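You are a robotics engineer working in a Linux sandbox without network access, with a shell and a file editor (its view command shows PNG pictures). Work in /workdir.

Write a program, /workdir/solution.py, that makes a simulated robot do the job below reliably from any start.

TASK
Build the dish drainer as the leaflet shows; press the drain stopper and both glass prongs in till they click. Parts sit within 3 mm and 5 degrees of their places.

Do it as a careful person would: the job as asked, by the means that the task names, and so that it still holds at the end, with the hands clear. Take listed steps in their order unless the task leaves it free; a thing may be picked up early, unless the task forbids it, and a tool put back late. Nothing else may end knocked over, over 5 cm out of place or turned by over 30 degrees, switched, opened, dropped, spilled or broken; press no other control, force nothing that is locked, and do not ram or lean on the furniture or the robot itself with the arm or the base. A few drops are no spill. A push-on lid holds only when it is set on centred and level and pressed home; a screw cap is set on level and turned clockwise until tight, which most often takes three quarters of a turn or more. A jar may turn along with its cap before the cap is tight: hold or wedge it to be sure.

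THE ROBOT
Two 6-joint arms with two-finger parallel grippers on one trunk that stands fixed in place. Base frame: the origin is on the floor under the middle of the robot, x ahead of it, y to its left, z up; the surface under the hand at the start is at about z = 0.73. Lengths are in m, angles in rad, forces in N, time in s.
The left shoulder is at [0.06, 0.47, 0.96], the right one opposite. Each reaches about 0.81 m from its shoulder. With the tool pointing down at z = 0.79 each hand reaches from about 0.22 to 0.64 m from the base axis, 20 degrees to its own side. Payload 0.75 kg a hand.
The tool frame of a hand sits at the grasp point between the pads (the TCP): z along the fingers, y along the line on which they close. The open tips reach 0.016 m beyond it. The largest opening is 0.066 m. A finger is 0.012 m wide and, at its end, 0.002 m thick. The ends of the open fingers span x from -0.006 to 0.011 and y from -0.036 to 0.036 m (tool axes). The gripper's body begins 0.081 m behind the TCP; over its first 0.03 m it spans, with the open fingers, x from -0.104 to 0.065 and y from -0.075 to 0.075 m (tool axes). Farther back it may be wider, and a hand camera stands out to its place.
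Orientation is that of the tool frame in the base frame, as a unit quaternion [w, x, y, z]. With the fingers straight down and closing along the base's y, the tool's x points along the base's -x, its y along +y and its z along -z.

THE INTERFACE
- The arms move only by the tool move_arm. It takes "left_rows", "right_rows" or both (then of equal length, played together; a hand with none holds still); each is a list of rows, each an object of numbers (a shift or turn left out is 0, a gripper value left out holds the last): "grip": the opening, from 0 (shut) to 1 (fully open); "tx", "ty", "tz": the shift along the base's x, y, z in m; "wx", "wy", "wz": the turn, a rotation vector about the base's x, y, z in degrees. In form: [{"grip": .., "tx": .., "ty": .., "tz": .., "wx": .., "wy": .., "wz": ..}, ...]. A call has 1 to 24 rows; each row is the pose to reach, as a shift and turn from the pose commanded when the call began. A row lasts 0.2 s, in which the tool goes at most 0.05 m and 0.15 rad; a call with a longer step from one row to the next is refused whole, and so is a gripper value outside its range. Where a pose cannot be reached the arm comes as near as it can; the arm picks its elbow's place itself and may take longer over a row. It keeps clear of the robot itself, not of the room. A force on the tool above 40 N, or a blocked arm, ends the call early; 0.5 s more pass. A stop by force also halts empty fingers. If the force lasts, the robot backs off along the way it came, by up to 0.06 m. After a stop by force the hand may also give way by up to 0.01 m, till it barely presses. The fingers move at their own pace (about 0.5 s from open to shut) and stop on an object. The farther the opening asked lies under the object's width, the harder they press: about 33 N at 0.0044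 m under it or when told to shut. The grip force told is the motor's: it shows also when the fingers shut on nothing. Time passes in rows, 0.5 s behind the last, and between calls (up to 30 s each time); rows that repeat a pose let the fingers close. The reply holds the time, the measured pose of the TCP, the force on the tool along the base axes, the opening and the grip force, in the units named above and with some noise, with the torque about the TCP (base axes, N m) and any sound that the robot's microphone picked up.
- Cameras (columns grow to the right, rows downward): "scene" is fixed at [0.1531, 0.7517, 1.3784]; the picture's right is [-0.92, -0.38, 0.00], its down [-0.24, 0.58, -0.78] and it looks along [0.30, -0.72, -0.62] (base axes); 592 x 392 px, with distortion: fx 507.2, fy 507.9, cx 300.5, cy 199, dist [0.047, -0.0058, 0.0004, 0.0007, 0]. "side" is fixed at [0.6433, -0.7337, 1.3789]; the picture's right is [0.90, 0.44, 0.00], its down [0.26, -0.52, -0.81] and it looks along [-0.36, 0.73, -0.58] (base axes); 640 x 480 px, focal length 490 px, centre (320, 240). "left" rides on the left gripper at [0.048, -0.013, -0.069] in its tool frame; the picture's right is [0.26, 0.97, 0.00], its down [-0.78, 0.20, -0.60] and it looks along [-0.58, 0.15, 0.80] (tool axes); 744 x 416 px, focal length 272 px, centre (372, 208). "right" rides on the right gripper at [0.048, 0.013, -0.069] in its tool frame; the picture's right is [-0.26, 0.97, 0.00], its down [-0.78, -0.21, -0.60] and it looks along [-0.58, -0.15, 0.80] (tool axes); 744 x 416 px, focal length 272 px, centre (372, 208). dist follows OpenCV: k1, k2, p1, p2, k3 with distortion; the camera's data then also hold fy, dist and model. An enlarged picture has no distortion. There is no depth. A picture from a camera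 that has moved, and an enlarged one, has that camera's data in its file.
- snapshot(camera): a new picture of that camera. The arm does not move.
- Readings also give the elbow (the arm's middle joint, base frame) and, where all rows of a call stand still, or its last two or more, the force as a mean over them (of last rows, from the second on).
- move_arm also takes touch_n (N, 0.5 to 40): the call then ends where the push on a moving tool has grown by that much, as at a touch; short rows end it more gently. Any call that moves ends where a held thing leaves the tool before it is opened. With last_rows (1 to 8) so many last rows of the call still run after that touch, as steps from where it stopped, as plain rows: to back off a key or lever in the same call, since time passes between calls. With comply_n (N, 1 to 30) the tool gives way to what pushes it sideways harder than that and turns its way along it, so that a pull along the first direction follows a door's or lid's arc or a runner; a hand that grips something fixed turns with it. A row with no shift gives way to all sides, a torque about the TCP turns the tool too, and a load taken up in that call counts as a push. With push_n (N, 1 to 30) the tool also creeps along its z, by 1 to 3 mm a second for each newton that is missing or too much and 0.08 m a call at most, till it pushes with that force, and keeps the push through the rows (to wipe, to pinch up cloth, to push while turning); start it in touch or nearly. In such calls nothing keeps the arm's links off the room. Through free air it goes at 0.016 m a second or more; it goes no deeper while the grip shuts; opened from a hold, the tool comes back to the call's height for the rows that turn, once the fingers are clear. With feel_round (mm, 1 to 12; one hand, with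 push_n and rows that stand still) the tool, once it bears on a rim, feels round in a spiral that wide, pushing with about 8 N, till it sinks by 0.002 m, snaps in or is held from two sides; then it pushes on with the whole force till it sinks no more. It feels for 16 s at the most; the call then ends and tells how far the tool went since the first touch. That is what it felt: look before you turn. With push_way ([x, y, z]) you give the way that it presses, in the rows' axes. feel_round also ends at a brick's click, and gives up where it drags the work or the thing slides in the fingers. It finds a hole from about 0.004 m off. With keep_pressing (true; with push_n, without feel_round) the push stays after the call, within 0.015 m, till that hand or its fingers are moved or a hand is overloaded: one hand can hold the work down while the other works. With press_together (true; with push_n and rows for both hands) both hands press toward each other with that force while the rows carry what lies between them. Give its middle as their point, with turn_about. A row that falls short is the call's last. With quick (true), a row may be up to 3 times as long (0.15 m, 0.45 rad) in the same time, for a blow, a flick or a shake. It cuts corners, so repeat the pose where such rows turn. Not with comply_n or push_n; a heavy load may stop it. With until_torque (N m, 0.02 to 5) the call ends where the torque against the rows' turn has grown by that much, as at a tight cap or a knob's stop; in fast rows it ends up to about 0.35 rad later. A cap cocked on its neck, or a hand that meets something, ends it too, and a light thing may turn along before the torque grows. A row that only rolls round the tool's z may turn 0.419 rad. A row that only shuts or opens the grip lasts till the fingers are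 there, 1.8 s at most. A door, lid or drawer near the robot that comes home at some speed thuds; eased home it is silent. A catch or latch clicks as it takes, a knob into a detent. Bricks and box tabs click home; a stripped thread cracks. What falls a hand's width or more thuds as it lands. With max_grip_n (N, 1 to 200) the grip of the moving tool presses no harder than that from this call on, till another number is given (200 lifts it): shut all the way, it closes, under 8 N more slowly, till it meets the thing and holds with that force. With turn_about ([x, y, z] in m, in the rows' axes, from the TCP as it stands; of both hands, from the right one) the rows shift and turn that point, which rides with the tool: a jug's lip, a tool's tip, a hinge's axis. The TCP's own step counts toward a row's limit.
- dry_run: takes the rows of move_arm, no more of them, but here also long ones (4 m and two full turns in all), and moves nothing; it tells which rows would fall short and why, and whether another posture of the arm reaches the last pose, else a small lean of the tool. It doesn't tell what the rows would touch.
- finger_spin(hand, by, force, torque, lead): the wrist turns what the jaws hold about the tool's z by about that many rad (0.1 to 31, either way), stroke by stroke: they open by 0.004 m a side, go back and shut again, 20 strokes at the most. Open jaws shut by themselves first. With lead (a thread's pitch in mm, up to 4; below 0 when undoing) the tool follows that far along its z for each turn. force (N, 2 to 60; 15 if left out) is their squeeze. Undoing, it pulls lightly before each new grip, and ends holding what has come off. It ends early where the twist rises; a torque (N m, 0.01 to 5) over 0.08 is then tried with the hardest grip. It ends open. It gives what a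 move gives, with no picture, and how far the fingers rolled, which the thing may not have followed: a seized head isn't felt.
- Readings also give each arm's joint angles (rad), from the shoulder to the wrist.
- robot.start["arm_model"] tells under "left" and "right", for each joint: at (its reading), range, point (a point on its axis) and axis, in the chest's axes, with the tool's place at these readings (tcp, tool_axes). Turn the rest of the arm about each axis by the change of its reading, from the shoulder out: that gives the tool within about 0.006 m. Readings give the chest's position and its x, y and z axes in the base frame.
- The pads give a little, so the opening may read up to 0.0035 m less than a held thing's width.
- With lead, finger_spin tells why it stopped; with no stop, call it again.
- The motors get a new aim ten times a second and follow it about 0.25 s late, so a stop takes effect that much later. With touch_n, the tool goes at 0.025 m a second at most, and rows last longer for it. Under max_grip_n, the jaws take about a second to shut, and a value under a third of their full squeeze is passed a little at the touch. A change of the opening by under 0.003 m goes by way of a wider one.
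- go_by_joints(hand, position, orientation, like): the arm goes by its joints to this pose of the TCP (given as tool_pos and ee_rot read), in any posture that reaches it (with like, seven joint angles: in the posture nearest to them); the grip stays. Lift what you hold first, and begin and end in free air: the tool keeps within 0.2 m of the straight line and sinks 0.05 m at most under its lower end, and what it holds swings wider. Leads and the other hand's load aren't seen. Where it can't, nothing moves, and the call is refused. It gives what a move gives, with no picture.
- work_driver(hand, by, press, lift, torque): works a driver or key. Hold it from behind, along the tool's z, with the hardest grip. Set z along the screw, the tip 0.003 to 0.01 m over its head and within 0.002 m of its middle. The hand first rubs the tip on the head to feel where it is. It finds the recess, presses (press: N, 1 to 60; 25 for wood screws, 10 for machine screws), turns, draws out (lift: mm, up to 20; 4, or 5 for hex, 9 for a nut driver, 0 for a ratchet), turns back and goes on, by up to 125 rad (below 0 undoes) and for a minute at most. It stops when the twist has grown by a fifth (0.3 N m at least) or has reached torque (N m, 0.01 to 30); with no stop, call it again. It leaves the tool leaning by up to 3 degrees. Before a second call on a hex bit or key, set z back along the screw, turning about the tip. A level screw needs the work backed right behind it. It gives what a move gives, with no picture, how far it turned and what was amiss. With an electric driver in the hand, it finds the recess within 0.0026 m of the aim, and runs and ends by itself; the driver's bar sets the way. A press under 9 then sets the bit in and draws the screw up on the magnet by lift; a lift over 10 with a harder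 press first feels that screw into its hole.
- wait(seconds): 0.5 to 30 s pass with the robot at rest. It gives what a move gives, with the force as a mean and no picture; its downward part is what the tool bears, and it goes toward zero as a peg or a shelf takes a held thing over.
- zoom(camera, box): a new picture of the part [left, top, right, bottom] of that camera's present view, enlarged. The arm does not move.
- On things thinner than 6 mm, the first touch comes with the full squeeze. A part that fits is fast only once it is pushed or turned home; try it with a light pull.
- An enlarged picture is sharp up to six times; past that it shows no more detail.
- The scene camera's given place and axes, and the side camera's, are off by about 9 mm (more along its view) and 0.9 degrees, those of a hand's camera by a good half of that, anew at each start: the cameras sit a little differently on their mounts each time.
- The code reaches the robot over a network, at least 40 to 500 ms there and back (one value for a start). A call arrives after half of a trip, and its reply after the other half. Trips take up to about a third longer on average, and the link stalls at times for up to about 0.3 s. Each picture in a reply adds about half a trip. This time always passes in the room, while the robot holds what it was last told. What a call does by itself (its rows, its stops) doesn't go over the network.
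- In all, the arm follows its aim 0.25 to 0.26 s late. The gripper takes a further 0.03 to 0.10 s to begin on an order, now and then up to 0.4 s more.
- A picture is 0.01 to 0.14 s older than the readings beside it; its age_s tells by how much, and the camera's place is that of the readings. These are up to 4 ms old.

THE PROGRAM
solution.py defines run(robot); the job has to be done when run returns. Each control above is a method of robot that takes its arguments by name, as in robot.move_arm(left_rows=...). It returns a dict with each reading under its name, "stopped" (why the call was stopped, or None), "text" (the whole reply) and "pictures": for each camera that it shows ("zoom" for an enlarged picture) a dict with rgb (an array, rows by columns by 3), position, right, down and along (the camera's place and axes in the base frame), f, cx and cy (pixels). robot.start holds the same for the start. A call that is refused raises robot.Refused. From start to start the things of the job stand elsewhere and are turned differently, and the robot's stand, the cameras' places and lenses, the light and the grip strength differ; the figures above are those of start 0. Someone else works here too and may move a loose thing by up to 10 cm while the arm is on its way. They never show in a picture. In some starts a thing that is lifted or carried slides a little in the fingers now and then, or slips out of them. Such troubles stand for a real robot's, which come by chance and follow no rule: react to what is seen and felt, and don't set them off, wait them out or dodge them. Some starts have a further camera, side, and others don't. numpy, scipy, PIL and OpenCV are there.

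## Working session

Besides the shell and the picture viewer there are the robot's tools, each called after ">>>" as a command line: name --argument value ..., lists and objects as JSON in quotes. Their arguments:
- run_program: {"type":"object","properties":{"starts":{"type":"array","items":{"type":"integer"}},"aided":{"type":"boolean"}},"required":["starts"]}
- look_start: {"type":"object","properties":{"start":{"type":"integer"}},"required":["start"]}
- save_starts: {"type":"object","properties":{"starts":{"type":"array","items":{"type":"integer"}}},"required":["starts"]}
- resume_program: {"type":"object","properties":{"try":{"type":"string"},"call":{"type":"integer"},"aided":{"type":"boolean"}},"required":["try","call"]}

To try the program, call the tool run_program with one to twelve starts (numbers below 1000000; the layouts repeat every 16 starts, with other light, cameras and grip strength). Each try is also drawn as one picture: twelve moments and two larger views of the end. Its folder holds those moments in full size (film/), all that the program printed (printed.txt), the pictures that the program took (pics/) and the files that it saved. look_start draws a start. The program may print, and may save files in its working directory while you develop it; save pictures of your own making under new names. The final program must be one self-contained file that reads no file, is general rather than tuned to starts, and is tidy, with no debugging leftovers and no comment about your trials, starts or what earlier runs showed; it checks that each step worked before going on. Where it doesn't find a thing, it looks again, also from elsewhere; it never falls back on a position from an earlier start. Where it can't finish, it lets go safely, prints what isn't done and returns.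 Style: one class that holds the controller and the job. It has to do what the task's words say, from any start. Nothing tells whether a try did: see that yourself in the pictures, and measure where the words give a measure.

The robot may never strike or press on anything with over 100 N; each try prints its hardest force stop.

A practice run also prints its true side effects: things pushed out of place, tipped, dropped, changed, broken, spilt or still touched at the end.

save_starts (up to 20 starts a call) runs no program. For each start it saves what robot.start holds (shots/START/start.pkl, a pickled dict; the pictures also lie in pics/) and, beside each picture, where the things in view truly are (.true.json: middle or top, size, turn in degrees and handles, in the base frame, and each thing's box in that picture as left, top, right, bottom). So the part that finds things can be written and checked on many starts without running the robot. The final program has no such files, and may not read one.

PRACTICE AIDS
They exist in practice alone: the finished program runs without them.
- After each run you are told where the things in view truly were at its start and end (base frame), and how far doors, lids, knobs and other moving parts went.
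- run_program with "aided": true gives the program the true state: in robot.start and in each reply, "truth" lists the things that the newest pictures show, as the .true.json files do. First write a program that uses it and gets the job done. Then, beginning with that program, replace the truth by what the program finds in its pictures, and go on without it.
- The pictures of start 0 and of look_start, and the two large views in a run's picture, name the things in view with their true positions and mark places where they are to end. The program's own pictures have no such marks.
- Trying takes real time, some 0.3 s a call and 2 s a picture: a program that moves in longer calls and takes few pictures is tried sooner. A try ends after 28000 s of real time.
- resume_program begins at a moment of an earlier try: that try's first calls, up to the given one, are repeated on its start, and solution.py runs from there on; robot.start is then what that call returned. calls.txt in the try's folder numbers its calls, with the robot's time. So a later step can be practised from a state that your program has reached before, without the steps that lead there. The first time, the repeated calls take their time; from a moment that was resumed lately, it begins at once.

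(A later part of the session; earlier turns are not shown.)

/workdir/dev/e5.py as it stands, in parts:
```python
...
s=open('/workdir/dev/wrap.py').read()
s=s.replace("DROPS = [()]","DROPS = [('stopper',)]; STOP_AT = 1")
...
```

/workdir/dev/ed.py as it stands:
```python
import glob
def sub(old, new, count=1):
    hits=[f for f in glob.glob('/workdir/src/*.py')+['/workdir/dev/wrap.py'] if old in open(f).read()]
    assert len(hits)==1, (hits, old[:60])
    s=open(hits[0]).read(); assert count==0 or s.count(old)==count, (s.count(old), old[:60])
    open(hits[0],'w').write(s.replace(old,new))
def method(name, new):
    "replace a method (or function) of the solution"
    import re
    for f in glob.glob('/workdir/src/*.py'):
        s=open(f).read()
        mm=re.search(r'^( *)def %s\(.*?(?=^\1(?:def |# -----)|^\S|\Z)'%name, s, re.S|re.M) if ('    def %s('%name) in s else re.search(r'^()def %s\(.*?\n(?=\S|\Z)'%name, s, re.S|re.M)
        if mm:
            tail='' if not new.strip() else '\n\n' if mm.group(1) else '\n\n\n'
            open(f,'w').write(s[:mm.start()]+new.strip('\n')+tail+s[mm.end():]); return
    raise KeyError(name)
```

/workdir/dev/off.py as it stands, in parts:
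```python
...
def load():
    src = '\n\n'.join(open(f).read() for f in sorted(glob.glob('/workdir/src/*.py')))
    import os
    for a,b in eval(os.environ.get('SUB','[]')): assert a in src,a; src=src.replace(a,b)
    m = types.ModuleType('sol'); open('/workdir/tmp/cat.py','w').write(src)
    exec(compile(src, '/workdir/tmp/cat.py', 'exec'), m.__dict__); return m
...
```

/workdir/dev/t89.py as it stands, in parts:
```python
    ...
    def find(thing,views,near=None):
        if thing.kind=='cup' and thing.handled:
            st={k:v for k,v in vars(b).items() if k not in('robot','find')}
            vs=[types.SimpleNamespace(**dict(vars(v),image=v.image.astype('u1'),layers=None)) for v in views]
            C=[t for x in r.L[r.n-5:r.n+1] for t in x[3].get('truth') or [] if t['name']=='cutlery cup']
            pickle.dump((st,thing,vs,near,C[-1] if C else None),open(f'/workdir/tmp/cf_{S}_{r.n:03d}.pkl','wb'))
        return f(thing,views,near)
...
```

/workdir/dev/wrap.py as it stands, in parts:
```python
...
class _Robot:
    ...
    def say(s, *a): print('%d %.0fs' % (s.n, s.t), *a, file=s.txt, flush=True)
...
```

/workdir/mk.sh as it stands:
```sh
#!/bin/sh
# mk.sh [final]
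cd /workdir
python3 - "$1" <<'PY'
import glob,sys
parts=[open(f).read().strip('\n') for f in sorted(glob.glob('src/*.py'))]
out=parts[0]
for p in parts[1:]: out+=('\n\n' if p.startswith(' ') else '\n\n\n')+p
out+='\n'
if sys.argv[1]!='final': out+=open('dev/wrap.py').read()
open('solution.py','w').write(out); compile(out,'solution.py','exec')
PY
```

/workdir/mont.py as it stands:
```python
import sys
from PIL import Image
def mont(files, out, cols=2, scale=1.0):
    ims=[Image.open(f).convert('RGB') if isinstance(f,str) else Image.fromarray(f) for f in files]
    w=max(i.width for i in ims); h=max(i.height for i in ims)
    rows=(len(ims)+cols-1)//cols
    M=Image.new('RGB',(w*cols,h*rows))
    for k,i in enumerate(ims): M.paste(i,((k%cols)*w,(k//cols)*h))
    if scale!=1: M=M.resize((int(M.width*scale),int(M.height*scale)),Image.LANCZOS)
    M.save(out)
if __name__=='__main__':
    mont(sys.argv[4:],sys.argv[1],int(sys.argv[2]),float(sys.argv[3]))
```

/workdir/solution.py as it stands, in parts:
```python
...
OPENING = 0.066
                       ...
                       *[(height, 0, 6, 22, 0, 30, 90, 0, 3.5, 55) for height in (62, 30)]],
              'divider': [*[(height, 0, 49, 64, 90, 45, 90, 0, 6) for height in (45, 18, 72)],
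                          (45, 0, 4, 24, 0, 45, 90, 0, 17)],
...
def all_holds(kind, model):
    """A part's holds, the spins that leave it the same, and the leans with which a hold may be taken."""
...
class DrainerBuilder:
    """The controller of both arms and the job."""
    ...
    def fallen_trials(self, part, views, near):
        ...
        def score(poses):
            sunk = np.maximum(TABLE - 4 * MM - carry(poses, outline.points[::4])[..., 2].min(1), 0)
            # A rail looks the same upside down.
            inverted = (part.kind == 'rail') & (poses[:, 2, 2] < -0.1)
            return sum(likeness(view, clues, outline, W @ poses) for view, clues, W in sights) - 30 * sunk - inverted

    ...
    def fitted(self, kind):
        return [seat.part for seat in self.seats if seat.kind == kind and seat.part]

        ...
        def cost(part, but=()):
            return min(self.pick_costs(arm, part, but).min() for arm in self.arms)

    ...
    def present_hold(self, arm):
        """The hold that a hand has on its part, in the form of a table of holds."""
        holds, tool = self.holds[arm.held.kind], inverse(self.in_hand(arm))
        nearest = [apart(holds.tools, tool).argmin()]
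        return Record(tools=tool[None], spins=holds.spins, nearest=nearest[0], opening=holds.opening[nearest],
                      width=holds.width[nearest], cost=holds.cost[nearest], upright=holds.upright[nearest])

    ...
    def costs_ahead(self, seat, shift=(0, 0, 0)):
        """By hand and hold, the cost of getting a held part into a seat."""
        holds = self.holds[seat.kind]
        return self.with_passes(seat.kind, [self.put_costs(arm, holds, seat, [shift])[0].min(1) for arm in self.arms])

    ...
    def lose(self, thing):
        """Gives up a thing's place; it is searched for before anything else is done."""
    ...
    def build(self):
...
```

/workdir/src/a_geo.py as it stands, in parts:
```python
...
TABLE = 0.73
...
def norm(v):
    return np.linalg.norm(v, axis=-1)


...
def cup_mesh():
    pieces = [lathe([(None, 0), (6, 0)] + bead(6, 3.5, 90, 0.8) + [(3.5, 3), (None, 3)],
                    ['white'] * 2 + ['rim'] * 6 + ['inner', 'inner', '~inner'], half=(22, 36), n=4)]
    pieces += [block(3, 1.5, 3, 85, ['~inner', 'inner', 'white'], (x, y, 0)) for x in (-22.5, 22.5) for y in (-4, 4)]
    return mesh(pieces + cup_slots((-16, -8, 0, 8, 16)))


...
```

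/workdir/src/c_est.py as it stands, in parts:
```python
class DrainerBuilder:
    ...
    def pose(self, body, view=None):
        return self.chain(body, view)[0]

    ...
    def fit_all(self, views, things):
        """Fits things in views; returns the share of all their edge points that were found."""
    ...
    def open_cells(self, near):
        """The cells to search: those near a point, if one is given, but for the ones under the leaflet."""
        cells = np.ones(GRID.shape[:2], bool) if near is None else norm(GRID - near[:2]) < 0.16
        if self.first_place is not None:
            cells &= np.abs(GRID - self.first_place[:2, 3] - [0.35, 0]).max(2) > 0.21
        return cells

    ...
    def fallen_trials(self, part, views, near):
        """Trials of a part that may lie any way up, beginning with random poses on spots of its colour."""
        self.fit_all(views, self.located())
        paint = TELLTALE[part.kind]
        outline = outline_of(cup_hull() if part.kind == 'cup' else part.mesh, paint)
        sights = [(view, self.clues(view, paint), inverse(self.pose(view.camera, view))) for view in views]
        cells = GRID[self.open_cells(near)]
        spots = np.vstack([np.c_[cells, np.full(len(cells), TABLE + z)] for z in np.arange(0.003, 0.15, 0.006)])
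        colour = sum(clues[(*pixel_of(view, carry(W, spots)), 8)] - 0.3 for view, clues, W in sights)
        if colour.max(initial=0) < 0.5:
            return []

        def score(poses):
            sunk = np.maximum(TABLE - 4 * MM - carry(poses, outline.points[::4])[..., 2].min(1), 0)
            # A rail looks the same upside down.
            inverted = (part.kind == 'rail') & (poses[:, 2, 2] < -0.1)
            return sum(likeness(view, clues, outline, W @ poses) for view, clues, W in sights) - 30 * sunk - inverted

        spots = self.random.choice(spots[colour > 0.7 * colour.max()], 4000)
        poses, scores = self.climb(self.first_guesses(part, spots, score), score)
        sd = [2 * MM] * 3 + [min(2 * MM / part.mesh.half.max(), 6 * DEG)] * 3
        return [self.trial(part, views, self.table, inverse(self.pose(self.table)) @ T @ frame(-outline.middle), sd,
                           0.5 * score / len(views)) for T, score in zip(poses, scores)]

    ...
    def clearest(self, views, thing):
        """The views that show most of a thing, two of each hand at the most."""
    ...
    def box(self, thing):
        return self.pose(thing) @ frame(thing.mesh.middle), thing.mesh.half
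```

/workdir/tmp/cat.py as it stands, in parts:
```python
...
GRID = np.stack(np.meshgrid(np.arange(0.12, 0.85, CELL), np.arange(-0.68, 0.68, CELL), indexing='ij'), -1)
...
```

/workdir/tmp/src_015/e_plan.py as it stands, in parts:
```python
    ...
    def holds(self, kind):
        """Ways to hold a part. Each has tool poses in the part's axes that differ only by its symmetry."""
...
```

```bash
cd /workdir/dev && python3 - <<'EOF'
from ed import *
sub('''        cells = GRID[self.open_cells(near)]
        spots = np.vstack([np.c_[cells, np.full(len(cells), TABLE + z)] for z in np.arange(0.003, 0.15, 0.006)])
''','''        # Higher up and farther back, the leaflet and the wall would pass for something white.
        top, back = (0.05, self.first_place[0, 3] + 0.115) if paint == 'white' else (0.15, np.inf)
        cells = GRID[self.open_cells(near) & (GRID[..., 0] < back)]
        spots = np.vstack([np.c_[cells, np.full(len(cells), TABLE + z)] for z in np.arange(0.003, top, 0.006)])
''')
sub('''            inverted = (part.kind == 'rail') & (poses[:, 2, 2] < -0.1)
''','''            barred = (part.kind == 'rail') & (poses[:, 2, 2] < -0.1) | (poses[:, 0, 3] > back)
''')
sub("- 30 * sunk - inverted","- 30 * sunk - barred")
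EOF
cat > t90.py <<'EOF'
"rerun the saved cup searches"
from off import *
from multiprocessing import Pool
m=load(); np.set_printoptions(precision=2,suppress=True)
def one(f):
    st,p,views,near,C=pickle.load(open(f,'rb')); ims=[]
    b=object.__new__(m.DrainerBuilder); vars(b).update(st); p.mesh=m.cup_mesh(); b.random=np.random.default_rng(int(os.environ.get('SEED',0)))
    for v in views: v.image=v.image.astype('f4')
    r=b.find(p,views,near); c=b.box(p)[0][:3,3]
    print(f[-12:-4],len(views),'near',None if near is None else near[:2],'true',C and (C['centre'],C['tilt']),'->',r and '%s tilt %.0f sup %.2f %s'%(c,np.degrees(np.arccos(min(1,b.pose(p)[2,2]))),b.fit_all(b.clearest(views,p),[p]),'OK' if C and m.norm(c-C['centre'])<.012 else 'FALSE'),flush=True)
cv2.setNumThreads(1)
with Pool(2) as P: P.map(one,[f for a in sys.argv[1:] for f in sorted(glob.glob(f'../tmp/cf_{a}*.pkl'))],1)
EOF
OMP_NUM_THREADS=1 python3 t90.py "" | sort
```

```text
cf_1_043 3 near [ 0.52 -0.18] true ([0.44, -0.172, 0.776], 72) -> [ 0.43 -0.17  0.77] tilt 71 sup 0.59 OK
cf_1_049 3 near [ 0.44 -0.17] true ([0.44, -0.172, 0.776], 72) -> [ 0.43 -0.17  0.78] tilt 72 sup 0.63 OK
cf_2_043 3 near [ 0.45 -0.3 ] true ([0.417, -0.351, 0.775], 0) -> [ 0.41 -0.35  0.77] tilt 0 sup 0.67 OK
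cf_2_049 3 near [ 0.41 -0.35] true ([0.417, -0.351, 0.775], 0) -> [ 0.42 -0.35  0.77] tilt 0 sup 0.76 OK
cf_2_070 3 near [ 0.48 -0.3 ] true ([-0.592, -1.248, 0.028], 90) -> False
cf_2_082 6 near None true ([-0.592, -1.248, 0.028], 90) -> False
cf_2_094 6 near None true ([-0.592, -1.248, 0.028], 90) -> False
cf_3_060 3 near [ 0.55 -0.03] true ([0.567, -0.029, 0.794], 8) -> [ 0.56 -0.02  0.79] tilt 8 sup 0.68 OK
cf_3_066 3 near [ 0.56 -0.02] true ([0.567, -0.029, 0.794], 8) -> [ 0.56 -0.02  0.79] tilt 8 sup 0.73 OK
cf_3_088 3 near [0.56 0.01] true ([0.481, 0.109, 0.79], 75) -> [0.48 0.11 0.79] tilt 74 sup 0.75 OK
cf_3_094 3 near [0.7 0.2] true ([0.481, 0.109, 0.79], 75) -> False
cf_3_100 3 near [0.72 0.2 ] true ([0.481, 0.109, 0.79], 75) -> False
cf_3_112 6 near None true ([0.481, 0.109, 0.79], 75) -> [0.48 0.11 0.79] tilt 75 sup 0.76 OK
cf_3_118 3 near [0.7  0.24] true ([0.481, 0.109, 0.79], 75) -> False
cf_7_044 3 near [ 0.37 -0.21] true ([0.373, -0.206, 0.795], 0) -> [ 0.37 -0.21  0.79] tilt 0 sup 0.80 OK
cf_7_050 3 near [ 0.37 -0.21] true ([0.373, -0.206, 0.795], 0) -> [ 0.37 -0.21  0.79] tilt 0 sup 0.81 OK
cf_7_074 3 near [ 0.44 -0.19] true ([0.465, -0.186, 0.794], 14) -> [ 0.46 -0.19  0.79] tilt 14 sup 0.72 OK
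cf_7_081 3 near [ 0.46 -0.19] true ([0.465, -0.186, 0.794], 14) -> [ 0.46 -0.19  0.79] tilt 14 sup 0.75 OK
cf_8_043 3 near [ 0.4  -0.29] true ([0.397, -0.293, 0.775], 0) -> [ 0.4  -0.29  0.77] tilt 0 sup 0.75 OK
cf_8_049 3 near [ 0.4  -0.29] true ([0.397, -0.293, 0.775], 0) -> [ 0.4  -0.29  0.77] tilt 0 sup 0.75 OK
cf_8_070 3 near [ 0.46 -0.21] true ([0.63, -0.242, 0.783], 25) -> False
cf_8_076 3 near [ 0.63 -0.24] true ([0.63, -0.242, 0.783], 25) -> False
cf_9_043 3 near [ 0.48 -0.25] true ([0.413, -0.403, 0.758], 90) -> [ 0.41 -0.4   0.76] tilt 90 sup 0.69 OK
cf_9_049 3 near [ 0.41 -0.4 ] true ([0.413, -0.403, 0.758], 90) -> [ 0.41 -0.4   0.76] tilt 89 sup 0.66 OK
f_10_044 3 near [ 0.57 -0.2 ] true ([0.517, -0.01, 0.783], 180) -> False
f_10_050 3 near [0.73 0.02] true ([0.517, -0.01, 0.783], 180) -> False
f_10_056 3 near [0.77 0.02] true ([0.517, -0.01, 0.783], 180) -> False
f_10_062 3 near [0.73 0.04] true ([0.517, -0.01, 0.783], 180) -> False
f_10_068 3 near [0.73 0.04] true ([0.517, -0.01, 0.783], 180) -> False
```

```bash
cd /workdir/dev && python3 - <<'EOF'
from ed import *
sub('''        # Higher up and farther back, the leaflet and the wall would pass for something white.
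        top, back = (0.05, self.first_place[0, 3] + 0.115) if paint == 'white' else (0.15, np.inf)
        cells = GRID[self.open_cells(near) & (GRID[..., 0] < back)]
''','''        # Higher up, the leaflet and the wall behind a spot would pass for the white cup.
        cells, top = GRID[self.open_cells(near)], 0.05 if part.kind == 'cup' else 0.15
''')
sub('''            # A rail looks the same upside down.
            barred = (part.kind == 'rail') & (poses[:, 2, 2] < -0.1) | (poses[:, 0, 3] > back)
''','''            # A rail looks the same upside down, and the leaflet's panels look like the cup.
            barred = {'rail': poses[:, 2, 2] < -0.1, 'cup': self.at_leaflet(poses[:, :2, 3])}.get(part.kind, 0)
''')
method('open_cells','''    def at_leaflet(self, places):
        return np.abs(places - self.first_place[:2, 3] - [0.35, 0]).max(-1) <= 0.21

    def open_cells(self, near):
        """The cells to search: those near a point, if one is given, but for the ones under the leaflet."""
        cells = np.ones(GRID.shape[:2], bool) if near is None else norm(GRID - near[:2]) < 0.16
        return cells if self.first_place is None else cells & ~self.at_leaflet(GRID)''')
sub('''              'divider': [*[(height, 0, 49''','''              'cup': [(36, 0, 56, 66, 90, 45, 120, 0, 26)],
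              'divider': [*[(height, 0, 49''')
EOF
OMP_NUM_THREADS=1 python3 t90.py 8_07 3_088 3_1 2_07 2_08 2_09 10_044 | sort; cat > t91.py <<'EOF'
from off import *
m=load(); np.set_printoptions(precision=1,suppress=True,linewidth=200)
st,p,views,near,C=pickle.load(open('../tmp/cf_9_049.pkl','rb')); b=object.__new__(m.DrainerBuilder); vars(b).update(st)
h=b.holds['cup']=m.all_holds('cup',p.mesh); seat=[s for s in b.seats if s.kind=='cup'][0]; t=time.time()
a=b.costs_ahead(seat); print(len(h.cost),time.time()-t); print(h.cost[~h.upright]); print(a[:,~h.upright])
EOF
python3 t91.py; cd ..; ./mk.sh final; python3 dev/chk.py; cp tmp/sol_043.py solution.py
```

```text
cf_2_070 3 near [ 0.48 -0.3 ] true ([-0.592, -1.248, 0.028], 90) -> False
cf_2_082 6 near None true ([-0.592, -1.248, 0.028], 90) -> False
cf_2_094 6 near None true ([-0.592, -1.248, 0.028], 90) -> [ 0.68 -0.19  0.8 ] tilt 150 sup 0.49 FALSE
cf_3_088 3 near [0.56 0.01] true ([0.481, 0.109, 0.79], 75) -> [0.48 0.11 0.79] tilt 74 sup 0.74 OK
cf_3_100 3 near [0.72 0.2 ] true ([0.481, 0.109, 0.79], 75) -> False
cf_3_112 6 near None true ([0.481, 0.109, 0.79], 75) -> [0.48 0.11 0.79] tilt 74 sup 0.80 OK
cf_3_118 3 near [0.7  0.24] true ([0.481, 0.109, 0.79], 75) -> False
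cf_8_070 3 near [ 0.46 -0.21] true ([0.63, -0.242, 0.783], 25) -> [ 0.63 -0.24  0.78] tilt 25 sup 0.57 OK
cf_8_076 3 near [ 0.63 -0.24] true ([0.63, -0.242, 0.783], 25) -> [ 0.63 -0.24  0.78] tilt 25 sup 0.57 OK
f_10_044 3 near [ 0.57 -0.2 ] true ([0.517, -0.01, 0.783], 180) -> False
151 1.9494810104370117
[1.2 1.2 1.1 1.1 1.  1.  1.  1.  1.  1.  1.1 1.1 1.2 1.2]
[[2.4 1.8 2.  1.7 2.  1.6 1.6 1.6 1.6 1.9 1.7 2.  1.7 2.4]
 [4.1 3.7 3.9 3.9 3.8 3.7 3.6 3.6 3.7 3.8 4.  3.9 3.7 4.1]]
lines 2170 long []
```

```bash
cd /workdir && cat > dev/cupwrap2.py <<'EOF'
class _Cup(_Dev):
    count = 0; luck = None
    def follow(s, arm, waypoints, pace=0.035, opening=None, push=None):
        part = arm.held if arm.held and arm.held.kind == 'cup' else None
        s.luck = s.luck or np.random.default_rng(int(s.robot.start['pictures']['left']['rgb'].sum() % 100000))
        if part and (arm.opening < 0.03 or not s.present_hold(arm).upright[0]): s.count = 9
        if part and push is None and len(waypoints) > 16 and s.plan and s.count < 2:
            s.count += 1
            k = len(waypoints) - 1 - s.luck.integers(1, 12)
            DrainerBuilder.follow(s, arm, waypoints[:k - 3], pace); s.robot.say('TESTDROP')
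            s.lose(part); DrainerBuilder.follow(s, arm, waypoints[k - 3:k + 2], pace, OPENING)
            s.PATIENCE = 24; s.left = 10
            raise RuntimeError('test drop')
        DrainerBuilder.follow(s, arm, waypoints, pace, opening, push)
    left = 1e9
    def advance(s):
        s.left -= not s.fitted('cup')
        if s.left < 0: s.finished = True; return
        super().advance()
def run(robot): _Cup(_Robot(robot)).build()
EOF
./mk.sh && cat dev/cupwrap2.py >> solution.py && cp solution.py tmp/sol_045.py && mkdir -p tmp/src_045 && cp src/*.py tmp/src_045/
```

```text
(no output)
```

>>> run_program --starts '[452,453,454,455,456,457,458,459,460,461,462,463]' --aided true

```text
start 452: the program ran to its end; ended at 1176 s after 760 calls; force stops 0; side effects: none; picture: runs/045_start452/film.png
truly, at the start (base frame, m): drainer base middle [0.536, 0.055, 0.742], turned -85.0 degrees; drainer rail middle [0.37, 0.335, 0.741], turned -70.0 degrees; drainer rail middle [0.359, -0.008, 0.741], turned -80.0 degrees; plate hoop middle [0.568, 0.433, 0.789], turned -86.0 degrees; plate hoop middle [0.57, 0.395, 0.789], turned -86.0 degrees; plate hoop middle [0.572, 0.357, 0.789], turned -86.0 degrees; plate hoop middle [0.575, 0.319, 0.789], turned -86.0 degrees; plate hoop middle [0.577, 0.281, 0.789], turned -86.0 degrees; cutlery cup middle [0.482, -0.206, 0.775], turned -108.0 degrees; cup divider middle [0.369, -0.18, 0.792], turned -80.0 degrees; glass prong middle [0.599, -0.208, 0.793], turned 87.0 degrees; glass prong middle [0.596, -0.26, 0.793], turned 87.0 degrees; drain stopper middle [0.705, -0.34, 0.743], turned -32.0 degrees; divider rack middle [0.369, -0.18, 0.75], turned -80.0 degrees; hoop holder middle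 [0.572, 0.357, 0.752], turned -86.0 degrees; prong holder middle [0.597, -0.234, 0.74], turned -93.0 degrees
truly, at the end (base frame, m): drainer base middle [0.445, 0.062, 0.742], turned -84.0 degrees; drainer rail middle [0.495, 0.115, 0.749], turned 96.0 degrees; drainer rail middle [0.386, 0.103, 0.749], turned -84.0 degrees; plate hoop middle [0.434, 0.173, 0.789], turned -84.0 degrees; plate hoop middle [0.444, 0.077, 0.789], turned -83.0 degrees; plate hoop middle [0.438, 0.141, 0.789], turned -84.0 degrees; plate hoop middle [0.44, 0.109, 0.789], turned -84.0 degrees; plate hoop middle [0.448, 0.045, 0.789], turned -84.0 degrees; cutlery cup middle [0.5, -0.045, 0.783], turned 96.0 degrees; cup divider middle [0.5, -0.044, 0.794], turned 96.0 degrees; glass prong middle [0.42, -0.025, 0.797], turned 95.0 degrees; glass prong middle [0.425, -0.075, 0.797], turned 96.0 degrees; drain stopper middle [0.383, -0.054, 0.754], turned -53.0 degrees; hoop holder middle [0.57, 0.358, 0.752], turned -86.0 degrees; divider rack middle [0.368, -0.18, 0.75], turned -80.0 degrees; prong holder middle [0.597, -0.236, 0.74], turned -95.0 degrees
Setback: test drop
Setback: test drop
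Setback: the cup is not where it was

start 453: the program ran to its end; ended at 1055 s after 690 calls; force stops 0; side effects: none; picture: runs/045_start453/film.png
truly, at the start (base frame, m): drainer base middle [0.458, -0.071, 0.742], turned -88.0 degrees; drainer rail middle [0.271, 0.098, 0.741], turned 116.0 degrees; drainer rail middle [0.27, -0.167, 0.741], turned -109.0 degrees; plate hoop middle [0.495, 0.345, 0.789], turned -71.0 degrees; plate hoop middle [0.507, 0.309, 0.789], turned -71.0 degrees; plate hoop middle [0.52, 0.273, 0.789], turned -71.0 degrees; plate hoop middle [0.532, 0.237, 0.789], turned -71.0 degrees; plate hoop middle [0.545, 0.201, 0.789], turned -71.0 degrees; cutlery cup middle [0.294, -0.419, 0.775], turned -78.0 degrees; cup divider middle [0.284, -0.318, 0.792], turned -96.0 degrees; glass prong middle [0.549, -0.338, 0.793], turned 61.0 degrees; glass prong middle [0.524, -0.383, 0.793], turned 61.0 degrees; drain stopper middle [0.412, -0.439, 0.743], turned -85.0 degrees; prong holder middle [0.537, -0.361, 0.74], turned -119.0 degrees; divider rack middle [0.284, -0.318, 0.75], turned -96.0 degrees; leaflet middle [0.687, -0.07, 0.863], turned -90.0 degrees
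truly, at the end (base frame, m): drainer base middle [0.39, 0.007, 0.742], turned -99.0 degrees; drainer rail middle [0.452, 0.045, 0.749], turned 80.0 degrees; drainer rail middle [0.343, 0.062, 0.749], turned -100.0 degrees; plate hoop middle [0.408, 0.117, 0.789], turned -99.0 degrees; plate hoop middle [0.402, 0.085, 0.789], turned -99.0 degrees; plate hoop middle [0.397, 0.054, 0.789], turned -99.0 degrees; plate hoop middle [0.391, 0.022, 0.789], turned -99.0 degrees; plate hoop middle [0.386, -0.009, 0.789], turned -99.0 degrees; cutlery cup middle [0.414, -0.111, 0.783], turned -100.0 degrees; cup divider middle [0.414, -0.112, 0.794], turned -100.0 degrees; glass prong middle [0.342, -0.07, 0.797], turned 110.0 degrees; glass prong middle [0.334, -0.119, 0.797], turned 111.0 degrees; drain stopper middle [0.299, -0.088, 0.754], turned -57.0 degrees; divider rack middle [0.284, -0.318, 0.75], turned -95.0 degrees; prong holder middle [0.534, -0.361, 0.74], turned -119.0 degrees; hoop holder middle [0.517, 0.275, 0.752], turned -71.0 degrees
Setback: test drop
Setback: test drop

start 454: the program ran to its end; ended at 964 s after 611 calls; force stops 0; side effects: none; picture: runs/045_start454/film.png
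truly, at the start (base frame, m): drainer base middle [0.42, -0.047, 0.742], turned -89.0 degrees; drainer rail middle [0.269, 0.088, 0.741], turned 89.0 degrees; drainer rail middle [0.263, -0.155, 0.741], turned -84.0 degrees; plate hoop middle [0.481, 0.342, 0.789], turned -107.0 degrees; plate hoop middle [0.47, 0.306, 0.789], turned -107.0 degrees; plate hoop middle [0.459, 0.269, 0.789], turned -107.0 degrees; plate hoop middle [0.448, 0.233, 0.789], turned -107.0 degrees; plate hoop middle [0.438, 0.197, 0.789], turned -107.0 degrees; cutlery cup middle [0.307, -0.379, 0.775], turned 8.0 degrees; cup divider middle [0.435, -0.37, 0.792], turned -85.0 degrees; glass prong middle [0.522, -0.333, 0.793], turned 87.0 degrees; glass prong middle [0.519, -0.385, 0.793], turned 87.0 degrees; drain stopper middle [0.235, -0.286, 0.743], turned -135.0 degrees; hoop holder middle [0.459, 0.269, 0.752], turned -107.0 degrees; divider rack middle [0.435, -0.37, 0.75], turned -85.0 degrees; prong holder middle [0.521, -0.359, 0.74], turned -93.0 degrees
truly, at the end (base frame, m): drainer base middle [0.342, -0.008, 0.742], turned -91.0 degrees; drainer rail middle [0.287, 0.04, 0.749], turned 89.0 degrees; drainer rail middle [0.397, 0.039, 0.749], turned 89.0 degrees; plate hoop middle [0.344, 0.103, 0.789], turned -90.0 degrees; plate hoop middle [0.343, 0.039, 0.789], turned -91.0 degrees; plate hoop middle [0.344, 0.071, 0.789], turned -90.0 degrees; plate hoop middle [0.341, 0.007, 0.789], turned -90.0 degrees; plate hoop middle [0.341, -0.025, 0.789], turned -90.0 degrees; cutlery cup middle [0.384, -0.121, 0.783], turned -91.0 degrees; cup divider middle [0.384, -0.121, 0.794], turned -91.0 degrees; glass prong middle [0.307, -0.091, 0.797], turned 119.0 degrees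; glass prong middle [0.306, -0.141, 0.797], turned 150.0 degrees; drain stopper middle [0.267, -0.116, 0.754], turned -112.0 degrees; divider rack middle [0.434, -0.37, 0.75], turned -85.0 degrees; prong holder middle [0.52, -0.36, 0.74], turned -93.0 degrees; hoop holder middle [0.458, 0.27, 0.752], turned -106.0 degrees
Setback: test drop
Setback: test drop

start 455: the program ran to its end; ended at 852 s after 648 calls; force stops 0; side effects: none; picture: runs/045_start455/film.png
truly, at the start (base frame, m): drainer base middle [0.471, -0.08, 0.742], turned -93.0 degrees; drainer rail middle [0.364, 0.214, 0.741], turned 108.0 degrees; drainer rail middle [0.287, 0.059, 0.741], turned -89.0 degrees; plate hoop middle [0.538, 0.351, 0.789], turned -98.0 degrees; plate hoop middle [0.533, 0.313, 0.789], turned -98.0 degrees; plate hoop middle [0.527, 0.275, 0.789], turned -98.0 degrees; plate hoop middle [0.522, 0.238, 0.789], turned -98.0 degrees; plate hoop middle [0.517, 0.2, 0.789], turned -98.0 degrees; cutlery cup middle [0.299, -0.235, 0.775], turned -175.0 degrees; cup divider middle [0.479, -0.449, 0.792], turned -65.0 degrees; glass prong middle [0.566, -0.293, 0.793], turned 95.0 degrees; glass prong middle [0.571, -0.345, 0.793], turned 95.0 degrees; drain stopper middle [0.32, -0.125, 0.743], turned -153.0 degrees; prong holder middle [0.568, -0.319, 0.74], turned -85.0 degrees; leaflet middle [0.727, -0.117, 0.863], turned -91.0 degrees; divider rack middle [0.479, -0.449, 0.75], turned -65.0 degrees
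truly, at the end (base frame, m): drainer base middle [0.377, -0.001, 0.742], turned -90.0 degrees; drainer rail middle [0.323, 0.046, 0.749], turned -90.0 degrees; drainer rail middle [0.433, 0.046, 0.749], turned -90.0 degrees; plate hoop middle [0.378, 0.046, 0.789], turned -90.0 degrees; plate hoop middle [0.378, 0.11, 0.789], turned -90.0 degrees; plate hoop middle [0.377, 0.077, 0.789], turned -90.0 degrees; plate hoop middle [0.377, 0.014, 0.789], turned -90.0 degrees; plate hoop middle [0.378, -0.019, 0.789], turned -89.0 degrees; cutlery cup middle [0.42, -0.115, 0.783], turned 90.0 degrees; cup divider middle [0.419, -0.115, 0.794], turned 89.0 degrees; glass prong middle [0.342, -0.135, 0.797], turned 150.0 degrees; glass prong middle [0.343, -0.085, 0.797], turned 150.0 degrees; drain stopper middle [0.302, -0.11, 0.754], turned 172.0 degrees; divider rack middle [0.479, -0.449, 0.75], turned -66.0 degrees; hoop holder middle [0.522, 0.277, 0.752], turned -97.0 degrees; prong holder middle [0.568, -0.319, 0.74], turned -85.0 degrees
Setback: test drop
Setback: test drop

start 456: the program ran to its end; ended at 1052 s after 632 calls; force stops 0; side effects: none; picture: runs/045_start456/film.png
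truly, at the start (base frame, m): drainer base middle [0.468, -0.022, 0.742], turned -89.0 degrees; drainer rail middle [0.299, 0.111, 0.741], turned -80.0 degrees; drainer rail middle [0.328, -0.118, 0.741], turned -90.0 degrees; plate hoop middle [0.499, 0.406, 0.789], turned -96.0 degrees; plate hoop middle [0.495, 0.369, 0.789], turned -96.0 degrees; plate hoop middle [0.491, 0.331, 0.789], turned -96.0 degrees; plate hoop middle [0.487, 0.293, 0.789], turned -96.0 degrees; plate hoop middle [0.484, 0.255, 0.789], turned -96.0 degrees; cutlery cup middle [0.338, -0.343, 0.775], turned -115.0 degrees; cup divider middle [0.435, -0.386, 0.792], turned -97.0 degrees; glass prong middle [0.568, -0.276, 0.793], turned 91.0 degrees; glass prong middle [0.568, -0.328, 0.793], turned 91.0 degrees; drain stopper middle [0.283, -0.251, 0.743], turned -162.0 degrees; divider rack middle [0.435, -0.386, 0.75], turned -97.0 degrees; prong holder middle [0.568, -0.302, 0.74], turned -89.0 degrees; hoop holder middle [0.491, 0.331, 0.752], turned -96.0 degrees
truly, at the end (base frame, m): drainer base middle [0.394, 0.041, 0.742], turned -88.0 degrees; drainer rail middle [0.337, 0.086, 0.749], turned -88.0 degrees; drainer rail middle [0.447, 0.091, 0.749], turned -88.0 degrees; plate hoop middle [0.39, 0.152, 0.789], turned -88.0 degrees; plate hoop middle [0.39, 0.12, 0.789], turned -87.0 degrees; plate hoop middle [0.391, 0.088, 0.789], turned -87.0 degrees; plate hoop middle [0.392, 0.056, 0.789], turned -87.0 degrees; plate hoop middle [0.394, 0.024, 0.789], turned -87.0 degrees; cutlery cup middle [0.338, -0.343, 0.775], turned -115.0 degrees; cup divider middle [0.438, -0.383, 0.792], turned -98.0 degrees; glass prong middle [0.568, -0.276, 0.793], turned 91.0 degrees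; glass prong middle [0.568, -0.328, 0.793], turned 91.0 degrees; drain stopper middle [0.324, -0.071, 0.754], turned 178.0 degrees; divider rack middle [0.438, -0.387, 0.75], turned -98.0 degrees; hoop holder middle [0.489, 0.331, 0.752], turned -96.0 degrees; prong holder middle [0.568, -0.302, 0.74], turned -89.0 degrees
Setback: test drop
Setback: test drop
Setback: the cup is out of its seat
Setback: the cup is not where it was
Not fitted: cup, divider, prong, prong

start 457: the program ran to its end; ended at 958 s after 666 calls; force stops 0; side effects: none; picture: runs/045_start457/film.png
truly, at the start (base frame, m): drainer base middle [0.488, -0.054, 0.742], turned -88.0 degrees; drainer rail middle [0.302, 0.19, 0.741], turned 75.0 degrees; drainer rail middle [0.313, -0.098, 0.741], turned 112.0 degrees; plate hoop middle [0.439, 0.314, 0.789], turned -93.0 degrees; plate hoop middle [0.437, 0.276, 0.789], turned -93.0 degrees; plate hoop middle [0.435, 0.238, 0.789], turned -93.0 degrees; plate hoop middle [0.433, 0.2, 0.789], turned -93.0 degrees; plate hoop middle [0.431, 0.162, 0.789], turned -93.0 degrees; cutlery cup middle [0.45, -0.299, 0.775], turned -168.0 degrees; cup divider middle [0.519, -0.447, 0.792], turned -73.0 degrees; glass prong middle [0.548, -0.263, 0.793], turned 90.0 degrees; glass prong middle [0.548, -0.315, 0.793], turned 90.0 degrees; drain stopper middle [0.383, -0.345, 0.743], turned -88.0 degrees; hoop holder middle [0.435, 0.238, 0.752], turned -93.0 degrees; prong holder middle [0.548, -0.289, 0.74], turned -90.0 degrees
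truly, at the end (base frame, m): drainer base middle [0.399, -0.043, 0.742], turned -92.0 degrees; drainer rail middle [0.456, 0.002, 0.749], turned -92.0 degrees; drainer rail middle [0.346, 0.006, 0.749], turned 88.0 degrees; plate hoop middle [0.401, -0.028, 0.789], turned 88.0 degrees; plate hoop middle [0.404, 0.068, 0.789], turned -92.0 degrees; plate hoop middle [0.402, 0.004, 0.789], turned -91.0 degrees; plate hoop middle [0.403, 0.036, 0.789], turned -92.0 degrees; plate hoop middle [0.398, -0.06, 0.789], turned -92.0 degrees; cutlery cup middle [0.439, -0.157, 0.783], turned -93.0 degrees; cup divider middle [0.439, -0.156, 0.794], turned 87.0 degrees; glass prong middle [0.362, -0.126, 0.797], turned 118.0 degrees; glass prong middle [0.36, -0.176, 0.797], turned 117.0 degrees; drain stopper middle [0.321, -0.149, 0.754], turned -55.0 degrees; divider rack middle [0.52, -0.447, 0.75], turned -73.0 degrees; hoop holder middle [0.435, 0.237, 0.752], turned -93.0 degrees; prong holder middle [0.549, -0.289, 0.74], turned -92.0 degrees
Setback: the cup slipped out of the fingers
Setback: test drop

start 458: the program ran to its end; ended at 1023 s after 592 calls; force stops 0; side effects: none; picture: runs/045_start458/film.png
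truly, at the start (base frame, m): drainer base middle [0.571, 0.01, 0.742], turned -89.0 degrees; drainer rail middle [0.419, 0.261, 0.741], turned -96.0 degrees; drainer rail middle [0.386, -0.091, 0.741], turned -91.0 degrees; plate hoop middle [0.604, 0.447, 0.789], turned -118.0 degrees; plate hoop middle [0.586, 0.413, 0.789], turned -118.0 degrees; plate hoop middle [0.568, 0.38, 0.789], turned -118.0 degrees; plate hoop middle [0.55, 0.346, 0.789], turned -118.0 degrees; plate hoop middle [0.532, 0.313, 0.789], turned -118.0 degrees; cutlery cup middle [0.437, -0.345, 0.775], turned 45.0 degrees; cup divider middle [0.549, -0.297, 0.792], turned -73.0 degrees; glass prong middle [0.709, -0.201, 0.793], turned 91.0 degrees; glass prong middle [0.71, -0.253, 0.793], turned 91.0 degrees; drain stopper middle [0.48, -0.244, 0.743], turned 84.0 degrees; press knob middle [0.448, 0.765, 0.738], turned 90.0 degrees; short mould wall middle [0.552, 0.785, 0.767], turned -90.0 degrees; short mould wall middle [0.593, 0.785, 0.767], turned -90.0 degrees
truly, at the end (base frame, m): drainer base middle [0.464, -0.021, 0.742], turned -86.0 degrees; drainer rail middle [0.405, 0.023, 0.749], turned 94.0 degrees; drainer rail middle [0.515, 0.03, 0.749], turned -86.0 degrees; plate hoop middle [0.464, -0.035, 0.789], turned -86.0 degrees; plate hoop middle [0.462, -0.003, 0.789], turned -86.0 degrees; plate hoop middle [0.46, 0.024, 0.789], turned -86.0 degrees; plate hoop middle [0.458, 0.056, 0.789], turned -86.0 degrees; plate hoop middle [0.456, 0.088, 0.789], turned -86.0 degrees; cutlery cup middle [0.415, -0.342, 0.775], turned -134.0 degrees; cup divider middle [0.566, -0.309, 0.792], turned -111.0 degrees; glass prong middle [0.709, -0.201, 0.793], turned 91.0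 degrees; glass prong middle [0.71, -0.253, 0.793], turned 91.0 degrees; drain stopper middle [0.397, -0.135, 0.754], turned 93.0 degrees; hoop holder middle [0.567, 0.38, 0.752], turned -118.0 degrees; divider rack middle [0.573, -0.291, 0.75], turned -111.0 degrees
Setback: the cup slipped out of the fingers
Setback: test drop
Setback: test drop
Setback: the cup is not where it was
Setback: the cup is not where it was
Setback: the cup is not where it was
Not fitted: cup, divider, prong, prong

start 459: the program ran to its end; ended at 1202 s after 856 calls; force stops 1, the hardest at 40 N; side effects: none; picture: runs/045_start459/film.png
truly, at the start (base frame, m): drainer base middle [0.552, 0.047, 0.742], turned -86.0 degrees; drainer rail middle [0.365, 0.237, 0.741], turned 68.0 degrees; drainer rail middle [0.337, -0.167, 0.741], turned 90.0 degrees; plate hoop middle [0.553, 0.441, 0.789], turned -100.0 degrees; plate hoop middle [0.546, 0.404, 0.789], turned -100.0 degrees; plate hoop middle [0.54, 0.366, 0.789], turned -100.0 degrees; plate hoop middle [0.533, 0.329, 0.789], turned -100.0 degrees; plate hoop middle [0.527, 0.291, 0.789], turned -100.0 degrees; cutlery cup middle [0.424, -0.212, 0.775], turned 20.0 degrees; cup divider middle [0.509, -0.293, 0.792], turned -98.0 degrees; glass prong middle [0.591, -0.193, 0.793], turned 93.0 degrees; glass prong middle [0.593, -0.245, 0.793], turned 93.0 degrees; drain stopper middle [0.529, -0.378, 0.743], turned -3.0 degrees; divider rack middle [0.509, -0.293, 0.75], turned -98.0 degrees; prong holder middle [0.592, -0.219, 0.74], turned -87.0 degrees; hoop holder middle [0.54, 0.366, 0.752], turned -100.0 degrees
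truly, at the end (base frame, m): drainer base middle [0.443, 0.009, 0.742], turned -83.0 degrees; drainer rail middle [0.383, 0.049, 0.749], turned 97.0 degrees; drainer rail middle [0.492, 0.063, 0.749], turned 97.0 degrees; plate hoop middle [0.442, 0.024, 0.789], turned -83.0 degrees; plate hoop middle [0.434, 0.088, 0.789], turned -83.0 degrees; plate hoop middle [0.43, 0.119, 0.789], turned -83.0 degrees; plate hoop middle [0.438, 0.056, 0.789], turned -82.0 degrees; plate hoop middle [0.446, -0.008, 0.789], turned -83.0 degrees; cutlery cup middle [0.5, -0.097, 0.783], turned 97.0 degrees; cup divider middle [0.5, -0.097, 0.794], turned -83.0 degrees; glass prong middle [0.42, -0.079, 0.797], turned 97.0 degrees; glass prong middle [0.426, -0.128, 0.797], turned 96.0 degrees; drain stopper middle [0.383, -0.108, 0.754], turned -32.0 degrees; hoop holder middle [0.538, 0.366, 0.752], turned -99.0 degrees; divider rack middle [0.518, -0.319, 0.75], turned -112.0 degrees; prong holder middle [0.591, -0.22, 0.74], turned -87.0 degrees
Setback: test drop
Setback: test drop
Setback: the cup is not where it was
Setback: the cup is not seen in the hand
Setback: stopped in row 3 (right hand): the force on the tool passed its limit at 40 N (the readings are from after the stop); the commanded pose is now the measured one
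Setback: the divider rack is not where it was

start 460: the program ran to its end; ended at 900 s after 684 calls; force stops 0; side effects: none; picture: runs/045_start460/film.png
truly, at the start (base frame, m): drainer base middle [0.474, -0.095, 0.742], turned -92.0 degrees; drainer rail middle [0.303, 0.167, 0.741], turned -103.0 degrees; drainer rail middle [0.325, -0.089, 0.741], turned -86.0 degrees; plate hoop middle [0.495, 0.3, 0.789], turned -112.0 degrees; plate hoop middle [0.481, 0.265, 0.789], turned -112.0 degrees; plate hoop middle [0.466, 0.23, 0.789], turned -112.0 degrees; plate hoop middle [0.452, 0.194, 0.789], turned -112.0 degrees; plate hoop middle [0.437, 0.159, 0.789], turned -112.0 degrees; cutlery cup middle [0.431, -0.313, 0.775], turned -94.0 degrees; cup divider middle [0.448, -0.404, 0.792], turned -55.0 degrees; glass prong middle [0.565, -0.309, 0.793], turned 90.0 degrees; glass prong middle [0.564, -0.361, 0.793], turned 90.0 degrees; drain stopper middle [0.371, -0.372, 0.743], turned 85.0 degrees; divider rack middle [0.448, -0.404, 0.75], turned -55.0 degrees; hoop holder middle [0.466, 0.23, 0.752], turned -112.0 degrees; prong holder middle [0.564, -0.335, 0.74], turned -90.0 degrees
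truly, at the end (base frame, m): drainer base middle [0.38, -0.069, 0.742], turned -94.0 degrees; drainer rail middle [0.328, -0.019, 0.749], turned 86.0 degrees; drainer rail middle [0.438, -0.025, 0.749], turned 86.0 degrees; plate hoop middle [0.381, -0.054, 0.789], turned -93.0 degrees; plate hoop middle [0.379, -0.086, 0.789], turned -93.0 degrees; plate hoop middle [0.385, 0.01, 0.789], turned -93.0 degrees; plate hoop middle [0.387, 0.042, 0.789], turned -94.0 degrees; plate hoop middle [0.383, -0.022, 0.789], turned -93.0 degrees; cutlery cup middle [0.416, -0.184, 0.783], turned 86.0 degrees; cup divider middle [0.417, -0.183, 0.794], turned 86.0 degrees; glass prong middle [0.341, -0.151, 0.797], turned 116.0 degrees; glass prong middle [0.337, -0.201, 0.797], turned 146.0 degrees; drain stopper middle [0.299, -0.173, 0.754], turned 73.0 degrees; divider rack middle [0.452, -0.415, 0.75], turned -46.0 degrees; prong holder middle [0.565, -0.335, 0.74], turned -91.0 degrees; hoop holder middle [0.465, 0.23, 0.752], turned -112.0 degrees
Setback: test drop

start 461: the program ran to its end; ended at 1187 s after 642 calls; force stops 0; side effects: none; picture: runs/045_start461/film.png
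truly, at the start (base frame, m): drainer base middle [0.543, -0.07, 0.742], turned -90.0 degrees; drainer rail middle [0.369, -0.004, 0.741], turned -115.0 degrees; drainer rail middle [0.366, -0.306, 0.741], turned 91.0 degrees; plate hoop middle [0.566, 0.337, 0.789], turned -98.0 degrees; plate hoop middle [0.561, 0.299, 0.789], turned -98.0 degrees; plate hoop middle [0.556, 0.261, 0.789], turned -98.0 degrees; plate hoop middle [0.551, 0.224, 0.789], turned -98.0 degrees; plate hoop middle [0.546, 0.186, 0.789], turned -98.0 degrees; cutlery cup middle [0.595, -0.423, 0.775], turned -75.0 degrees; cup divider middle [0.481, -0.313, 0.792], turned -63.0 degrees; glass prong middle [0.597, -0.284, 0.793], turned 89.0 degrees; glass prong middle [0.595, -0.336, 0.793], turned 89.0 degrees; drain stopper middle [0.423, -0.495, 0.743], turned -177.0 degrees; press knob middle [0.398, 0.665, 0.738], turned 90.0 degrees; short mould wall middle [0.501, 0.685, 0.767], turned -90.0 degrees; short mould wall middle [0.542, 0.685, 0.767], turned -90.0 degrees
truly, at the end (base frame, m): drainer base middle [0.442, -0.029, 0.742], turned -86.0 degrees; drainer rail middle [0.493, 0.022, 0.749], turned -86.0 degrees; drainer rail middle [0.383, 0.013, 0.749], turned -86.0 degrees; plate hoop middle [0.434, 0.084, 0.789], turned -86.0 degrees; plate hoop middle [0.437, 0.05, 0.789], turned -86.0 degrees; plate hoop middle [0.438, 0.018, 0.789], turned -86.0 degrees; plate hoop middle [0.442, -0.046, 0.789], turned -85.0 degrees; plate hoop middle [0.441, -0.014, 0.789], turned -86.0 degrees; cutlery cup middle [0.536, -0.557, 0.758], turned 98.0 degrees; cup divider middle [0.481, -0.313, 0.792], turned -63.0 degrees; glass prong middle [0.597, -0.284, 0.793], turned 89.0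 degrees; glass prong middle [0.595, -0.336, 0.793], turned 89.0 degrees; drain stopper middle [0.375, -0.143, 0.754], turned -150.0 degrees; divider rack middle [0.481, -0.313, 0.75], turned -63.0 degrees; hoop holder middle [0.557, 0.261, 0.752], turned -97.0 degrees; press knob middle [0.398, 0.665, 0.738], turned 90.0 degrees
Setback: the hoop is not home
Setback: test drop
Setback: the cup is not where it was
Setback: the cup is not where it was
Setback: the cup is not where it was
Not fitted: cup, divider, prong, prong

start 462: the program ran to its end; ended at 1253 s after 841 calls; force stops 0; side effects: none; picture: runs/045_start462/film.png
truly, at the start (base frame, m): drainer base middle [0.427, -0.129, 0.742], turned 90.0 degrees; drainer rail middle [0.248, 0.086, 0.741], turned -82.0 degrees; drainer rail middle [0.269, -0.189, 0.741], turned -97.0 degrees; plate hoop middle [0.418, 0.282, 0.789], turned -60.0 degrees; plate hoop middle [0.437, 0.249, 0.789], turned -60.0 degrees; plate hoop middle [0.455, 0.216, 0.789], turned -60.0 degrees; plate hoop middle [0.474, 0.183, 0.789], turned -60.0 degrees; plate hoop middle [0.493, 0.15, 0.789], turned -60.0 degrees; cutlery cup middle [0.542, -0.487, 0.775], turned 139.0 degrees; cup divider middle [0.261, -0.358, 0.792], turned -121.0 degrees; glass prong middle [0.527, -0.337, 0.793], turned 90.0 degrees; glass prong middle [0.527, -0.389, 0.793], turned 90.0 degrees; drain stopper middle [0.404, -0.453, 0.743], turned 169.0 degrees; divider rack middle [0.261, -0.358, 0.75], turned -121.0 degrees; prong holder middle [0.527, -0.363, 0.74], turned -90.0 degrees; hoop holder middle [0.455, 0.216, 0.752], turned -60.0 degrees
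truly, at the end (base frame, m): drainer base middle [0.337, -0.135, 0.742], turned 89.0 degrees; drainer rail middle [0.392, -0.182, 0.749], turned 89.0 degrees; drainer rail middle [0.282, -0.182, 0.749], turned -91.0 degrees; plate hoop middle [0.337, -0.183, 0.789], turned 90.0 degrees; plate hoop middle [0.336, -0.246, 0.789], turned -90.0 degrees; plate hoop middle [0.337, -0.214, 0.789], turned -91.0 degrees; plate hoop middle [0.338, -0.15, 0.789], turned -91.0 degrees; plate hoop middle [0.337, -0.118, 0.789], turned -91.0 degrees; cutlery cup middle [0.294, -0.023, 0.783], turned 89.0 degrees; cup divider middle [0.294, -0.024, 0.794], turned -91.0 degrees; glass prong middle [0.373, -0.001, 0.797], turned 108.0 degrees; glass prong middle [0.373, -0.051, 0.797], turned 140.0 degrees; drain stopper middle [0.413, -0.027, 0.754], turned 147.0 degrees; divider rack middle [0.262, -0.359, 0.75], turned -121.0 degrees; prong holder middle [0.523, -0.363, 0.74], turned -92.0 degrees; short mould wall middle [0.402, 0.635, 0.767], turned -90.0 degrees
Setback: test drop

start 463: the program ran to its end; ended at 818 s after 600 calls; force stops 0; side effects: none; picture: runs/045_start463/film.png
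truly, at the start (base frame, m): drainer base middle [0.452, 0.084, 0.742], turned -92.0 degrees; drainer rail middle [0.224, 0.269, 0.741], turned 86.0 degrees; drainer rail middle [0.213, -0.151, 0.741], turned 90.0 degrees; plate hoop middle [0.335, 0.473, 0.789], turned -77.0 degrees; plate hoop middle [0.343, 0.436, 0.789], turned -77.0 degrees; plate hoop middle [0.352, 0.399, 0.789], turned -77.0 degrees; plate hoop middle [0.36, 0.362, 0.789], turned -77.0 degrees; plate hoop middle [0.368, 0.324, 0.789], turned -77.0 degrees; cutlery cup middle [0.3, -0.148, 0.775], turned -62.0 degrees; cup divider middle [0.437, -0.257, 0.792], turned -57.0 degrees; glass prong middle [0.542, -0.173, 0.793], turned 86.0 degrees; glass prong middle [0.538, -0.225, 0.793], turned 86.0 degrees; drain stopper middle [0.409, -0.18, 0.743], turned 121.0 degrees; divider rack middle [0.437, -0.257, 0.75], turned -57.0 degrees; hoop holder middle [0.352, 0.399, 0.752], turned -77.0 degrees; prong holder middle [0.54, -0.199, 0.74], turned -94.0 degrees
truly, at the end (base frame, m): drainer base middle [0.386, 0.07, 0.742], turned -80.0 degrees; drainer rail middle [0.324, 0.107, 0.749], turned 100.0 degrees; drainer rail middle [0.432, 0.126, 0.749], turned 100.0 degrees; plate hoop middle [0.368, 0.18, 0.789], turned -80.0 degrees; plate hoop middle [0.373, 0.148, 0.789], turned -80.0 degrees; plate hoop middle [0.379, 0.117, 0.789], turned -80.0 degrees; plate hoop middle [0.383, 0.085, 0.789], turned -80.0 degrees; plate hoop middle [0.388, 0.053, 0.789], turned -79.0 degrees; cutlery cup middle [0.448, -0.034, 0.783], turned -80.0 degrees; cup divider middle [0.448, -0.033, 0.794], turned -80.0 degrees; glass prong middle [0.367, -0.018, 0.797], turned 128.0 degrees; glass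 prong middle [0.375, -0.068, 0.797], turned 99.0 degrees; drain stopper middle [0.332, -0.05, 0.754], turned 108.0 degrees; hoop holder middle [0.352, 0.398, 0.752], turned -78.0 degrees; divider rack middle [0.435, -0.258, 0.75], turned -57.0 degrees; prong holder middle [0.539, -0.199, 0.74], turned -94.0 degrees
Setback: the base is not where it was
Setback: test drop
Setback: test drop
```

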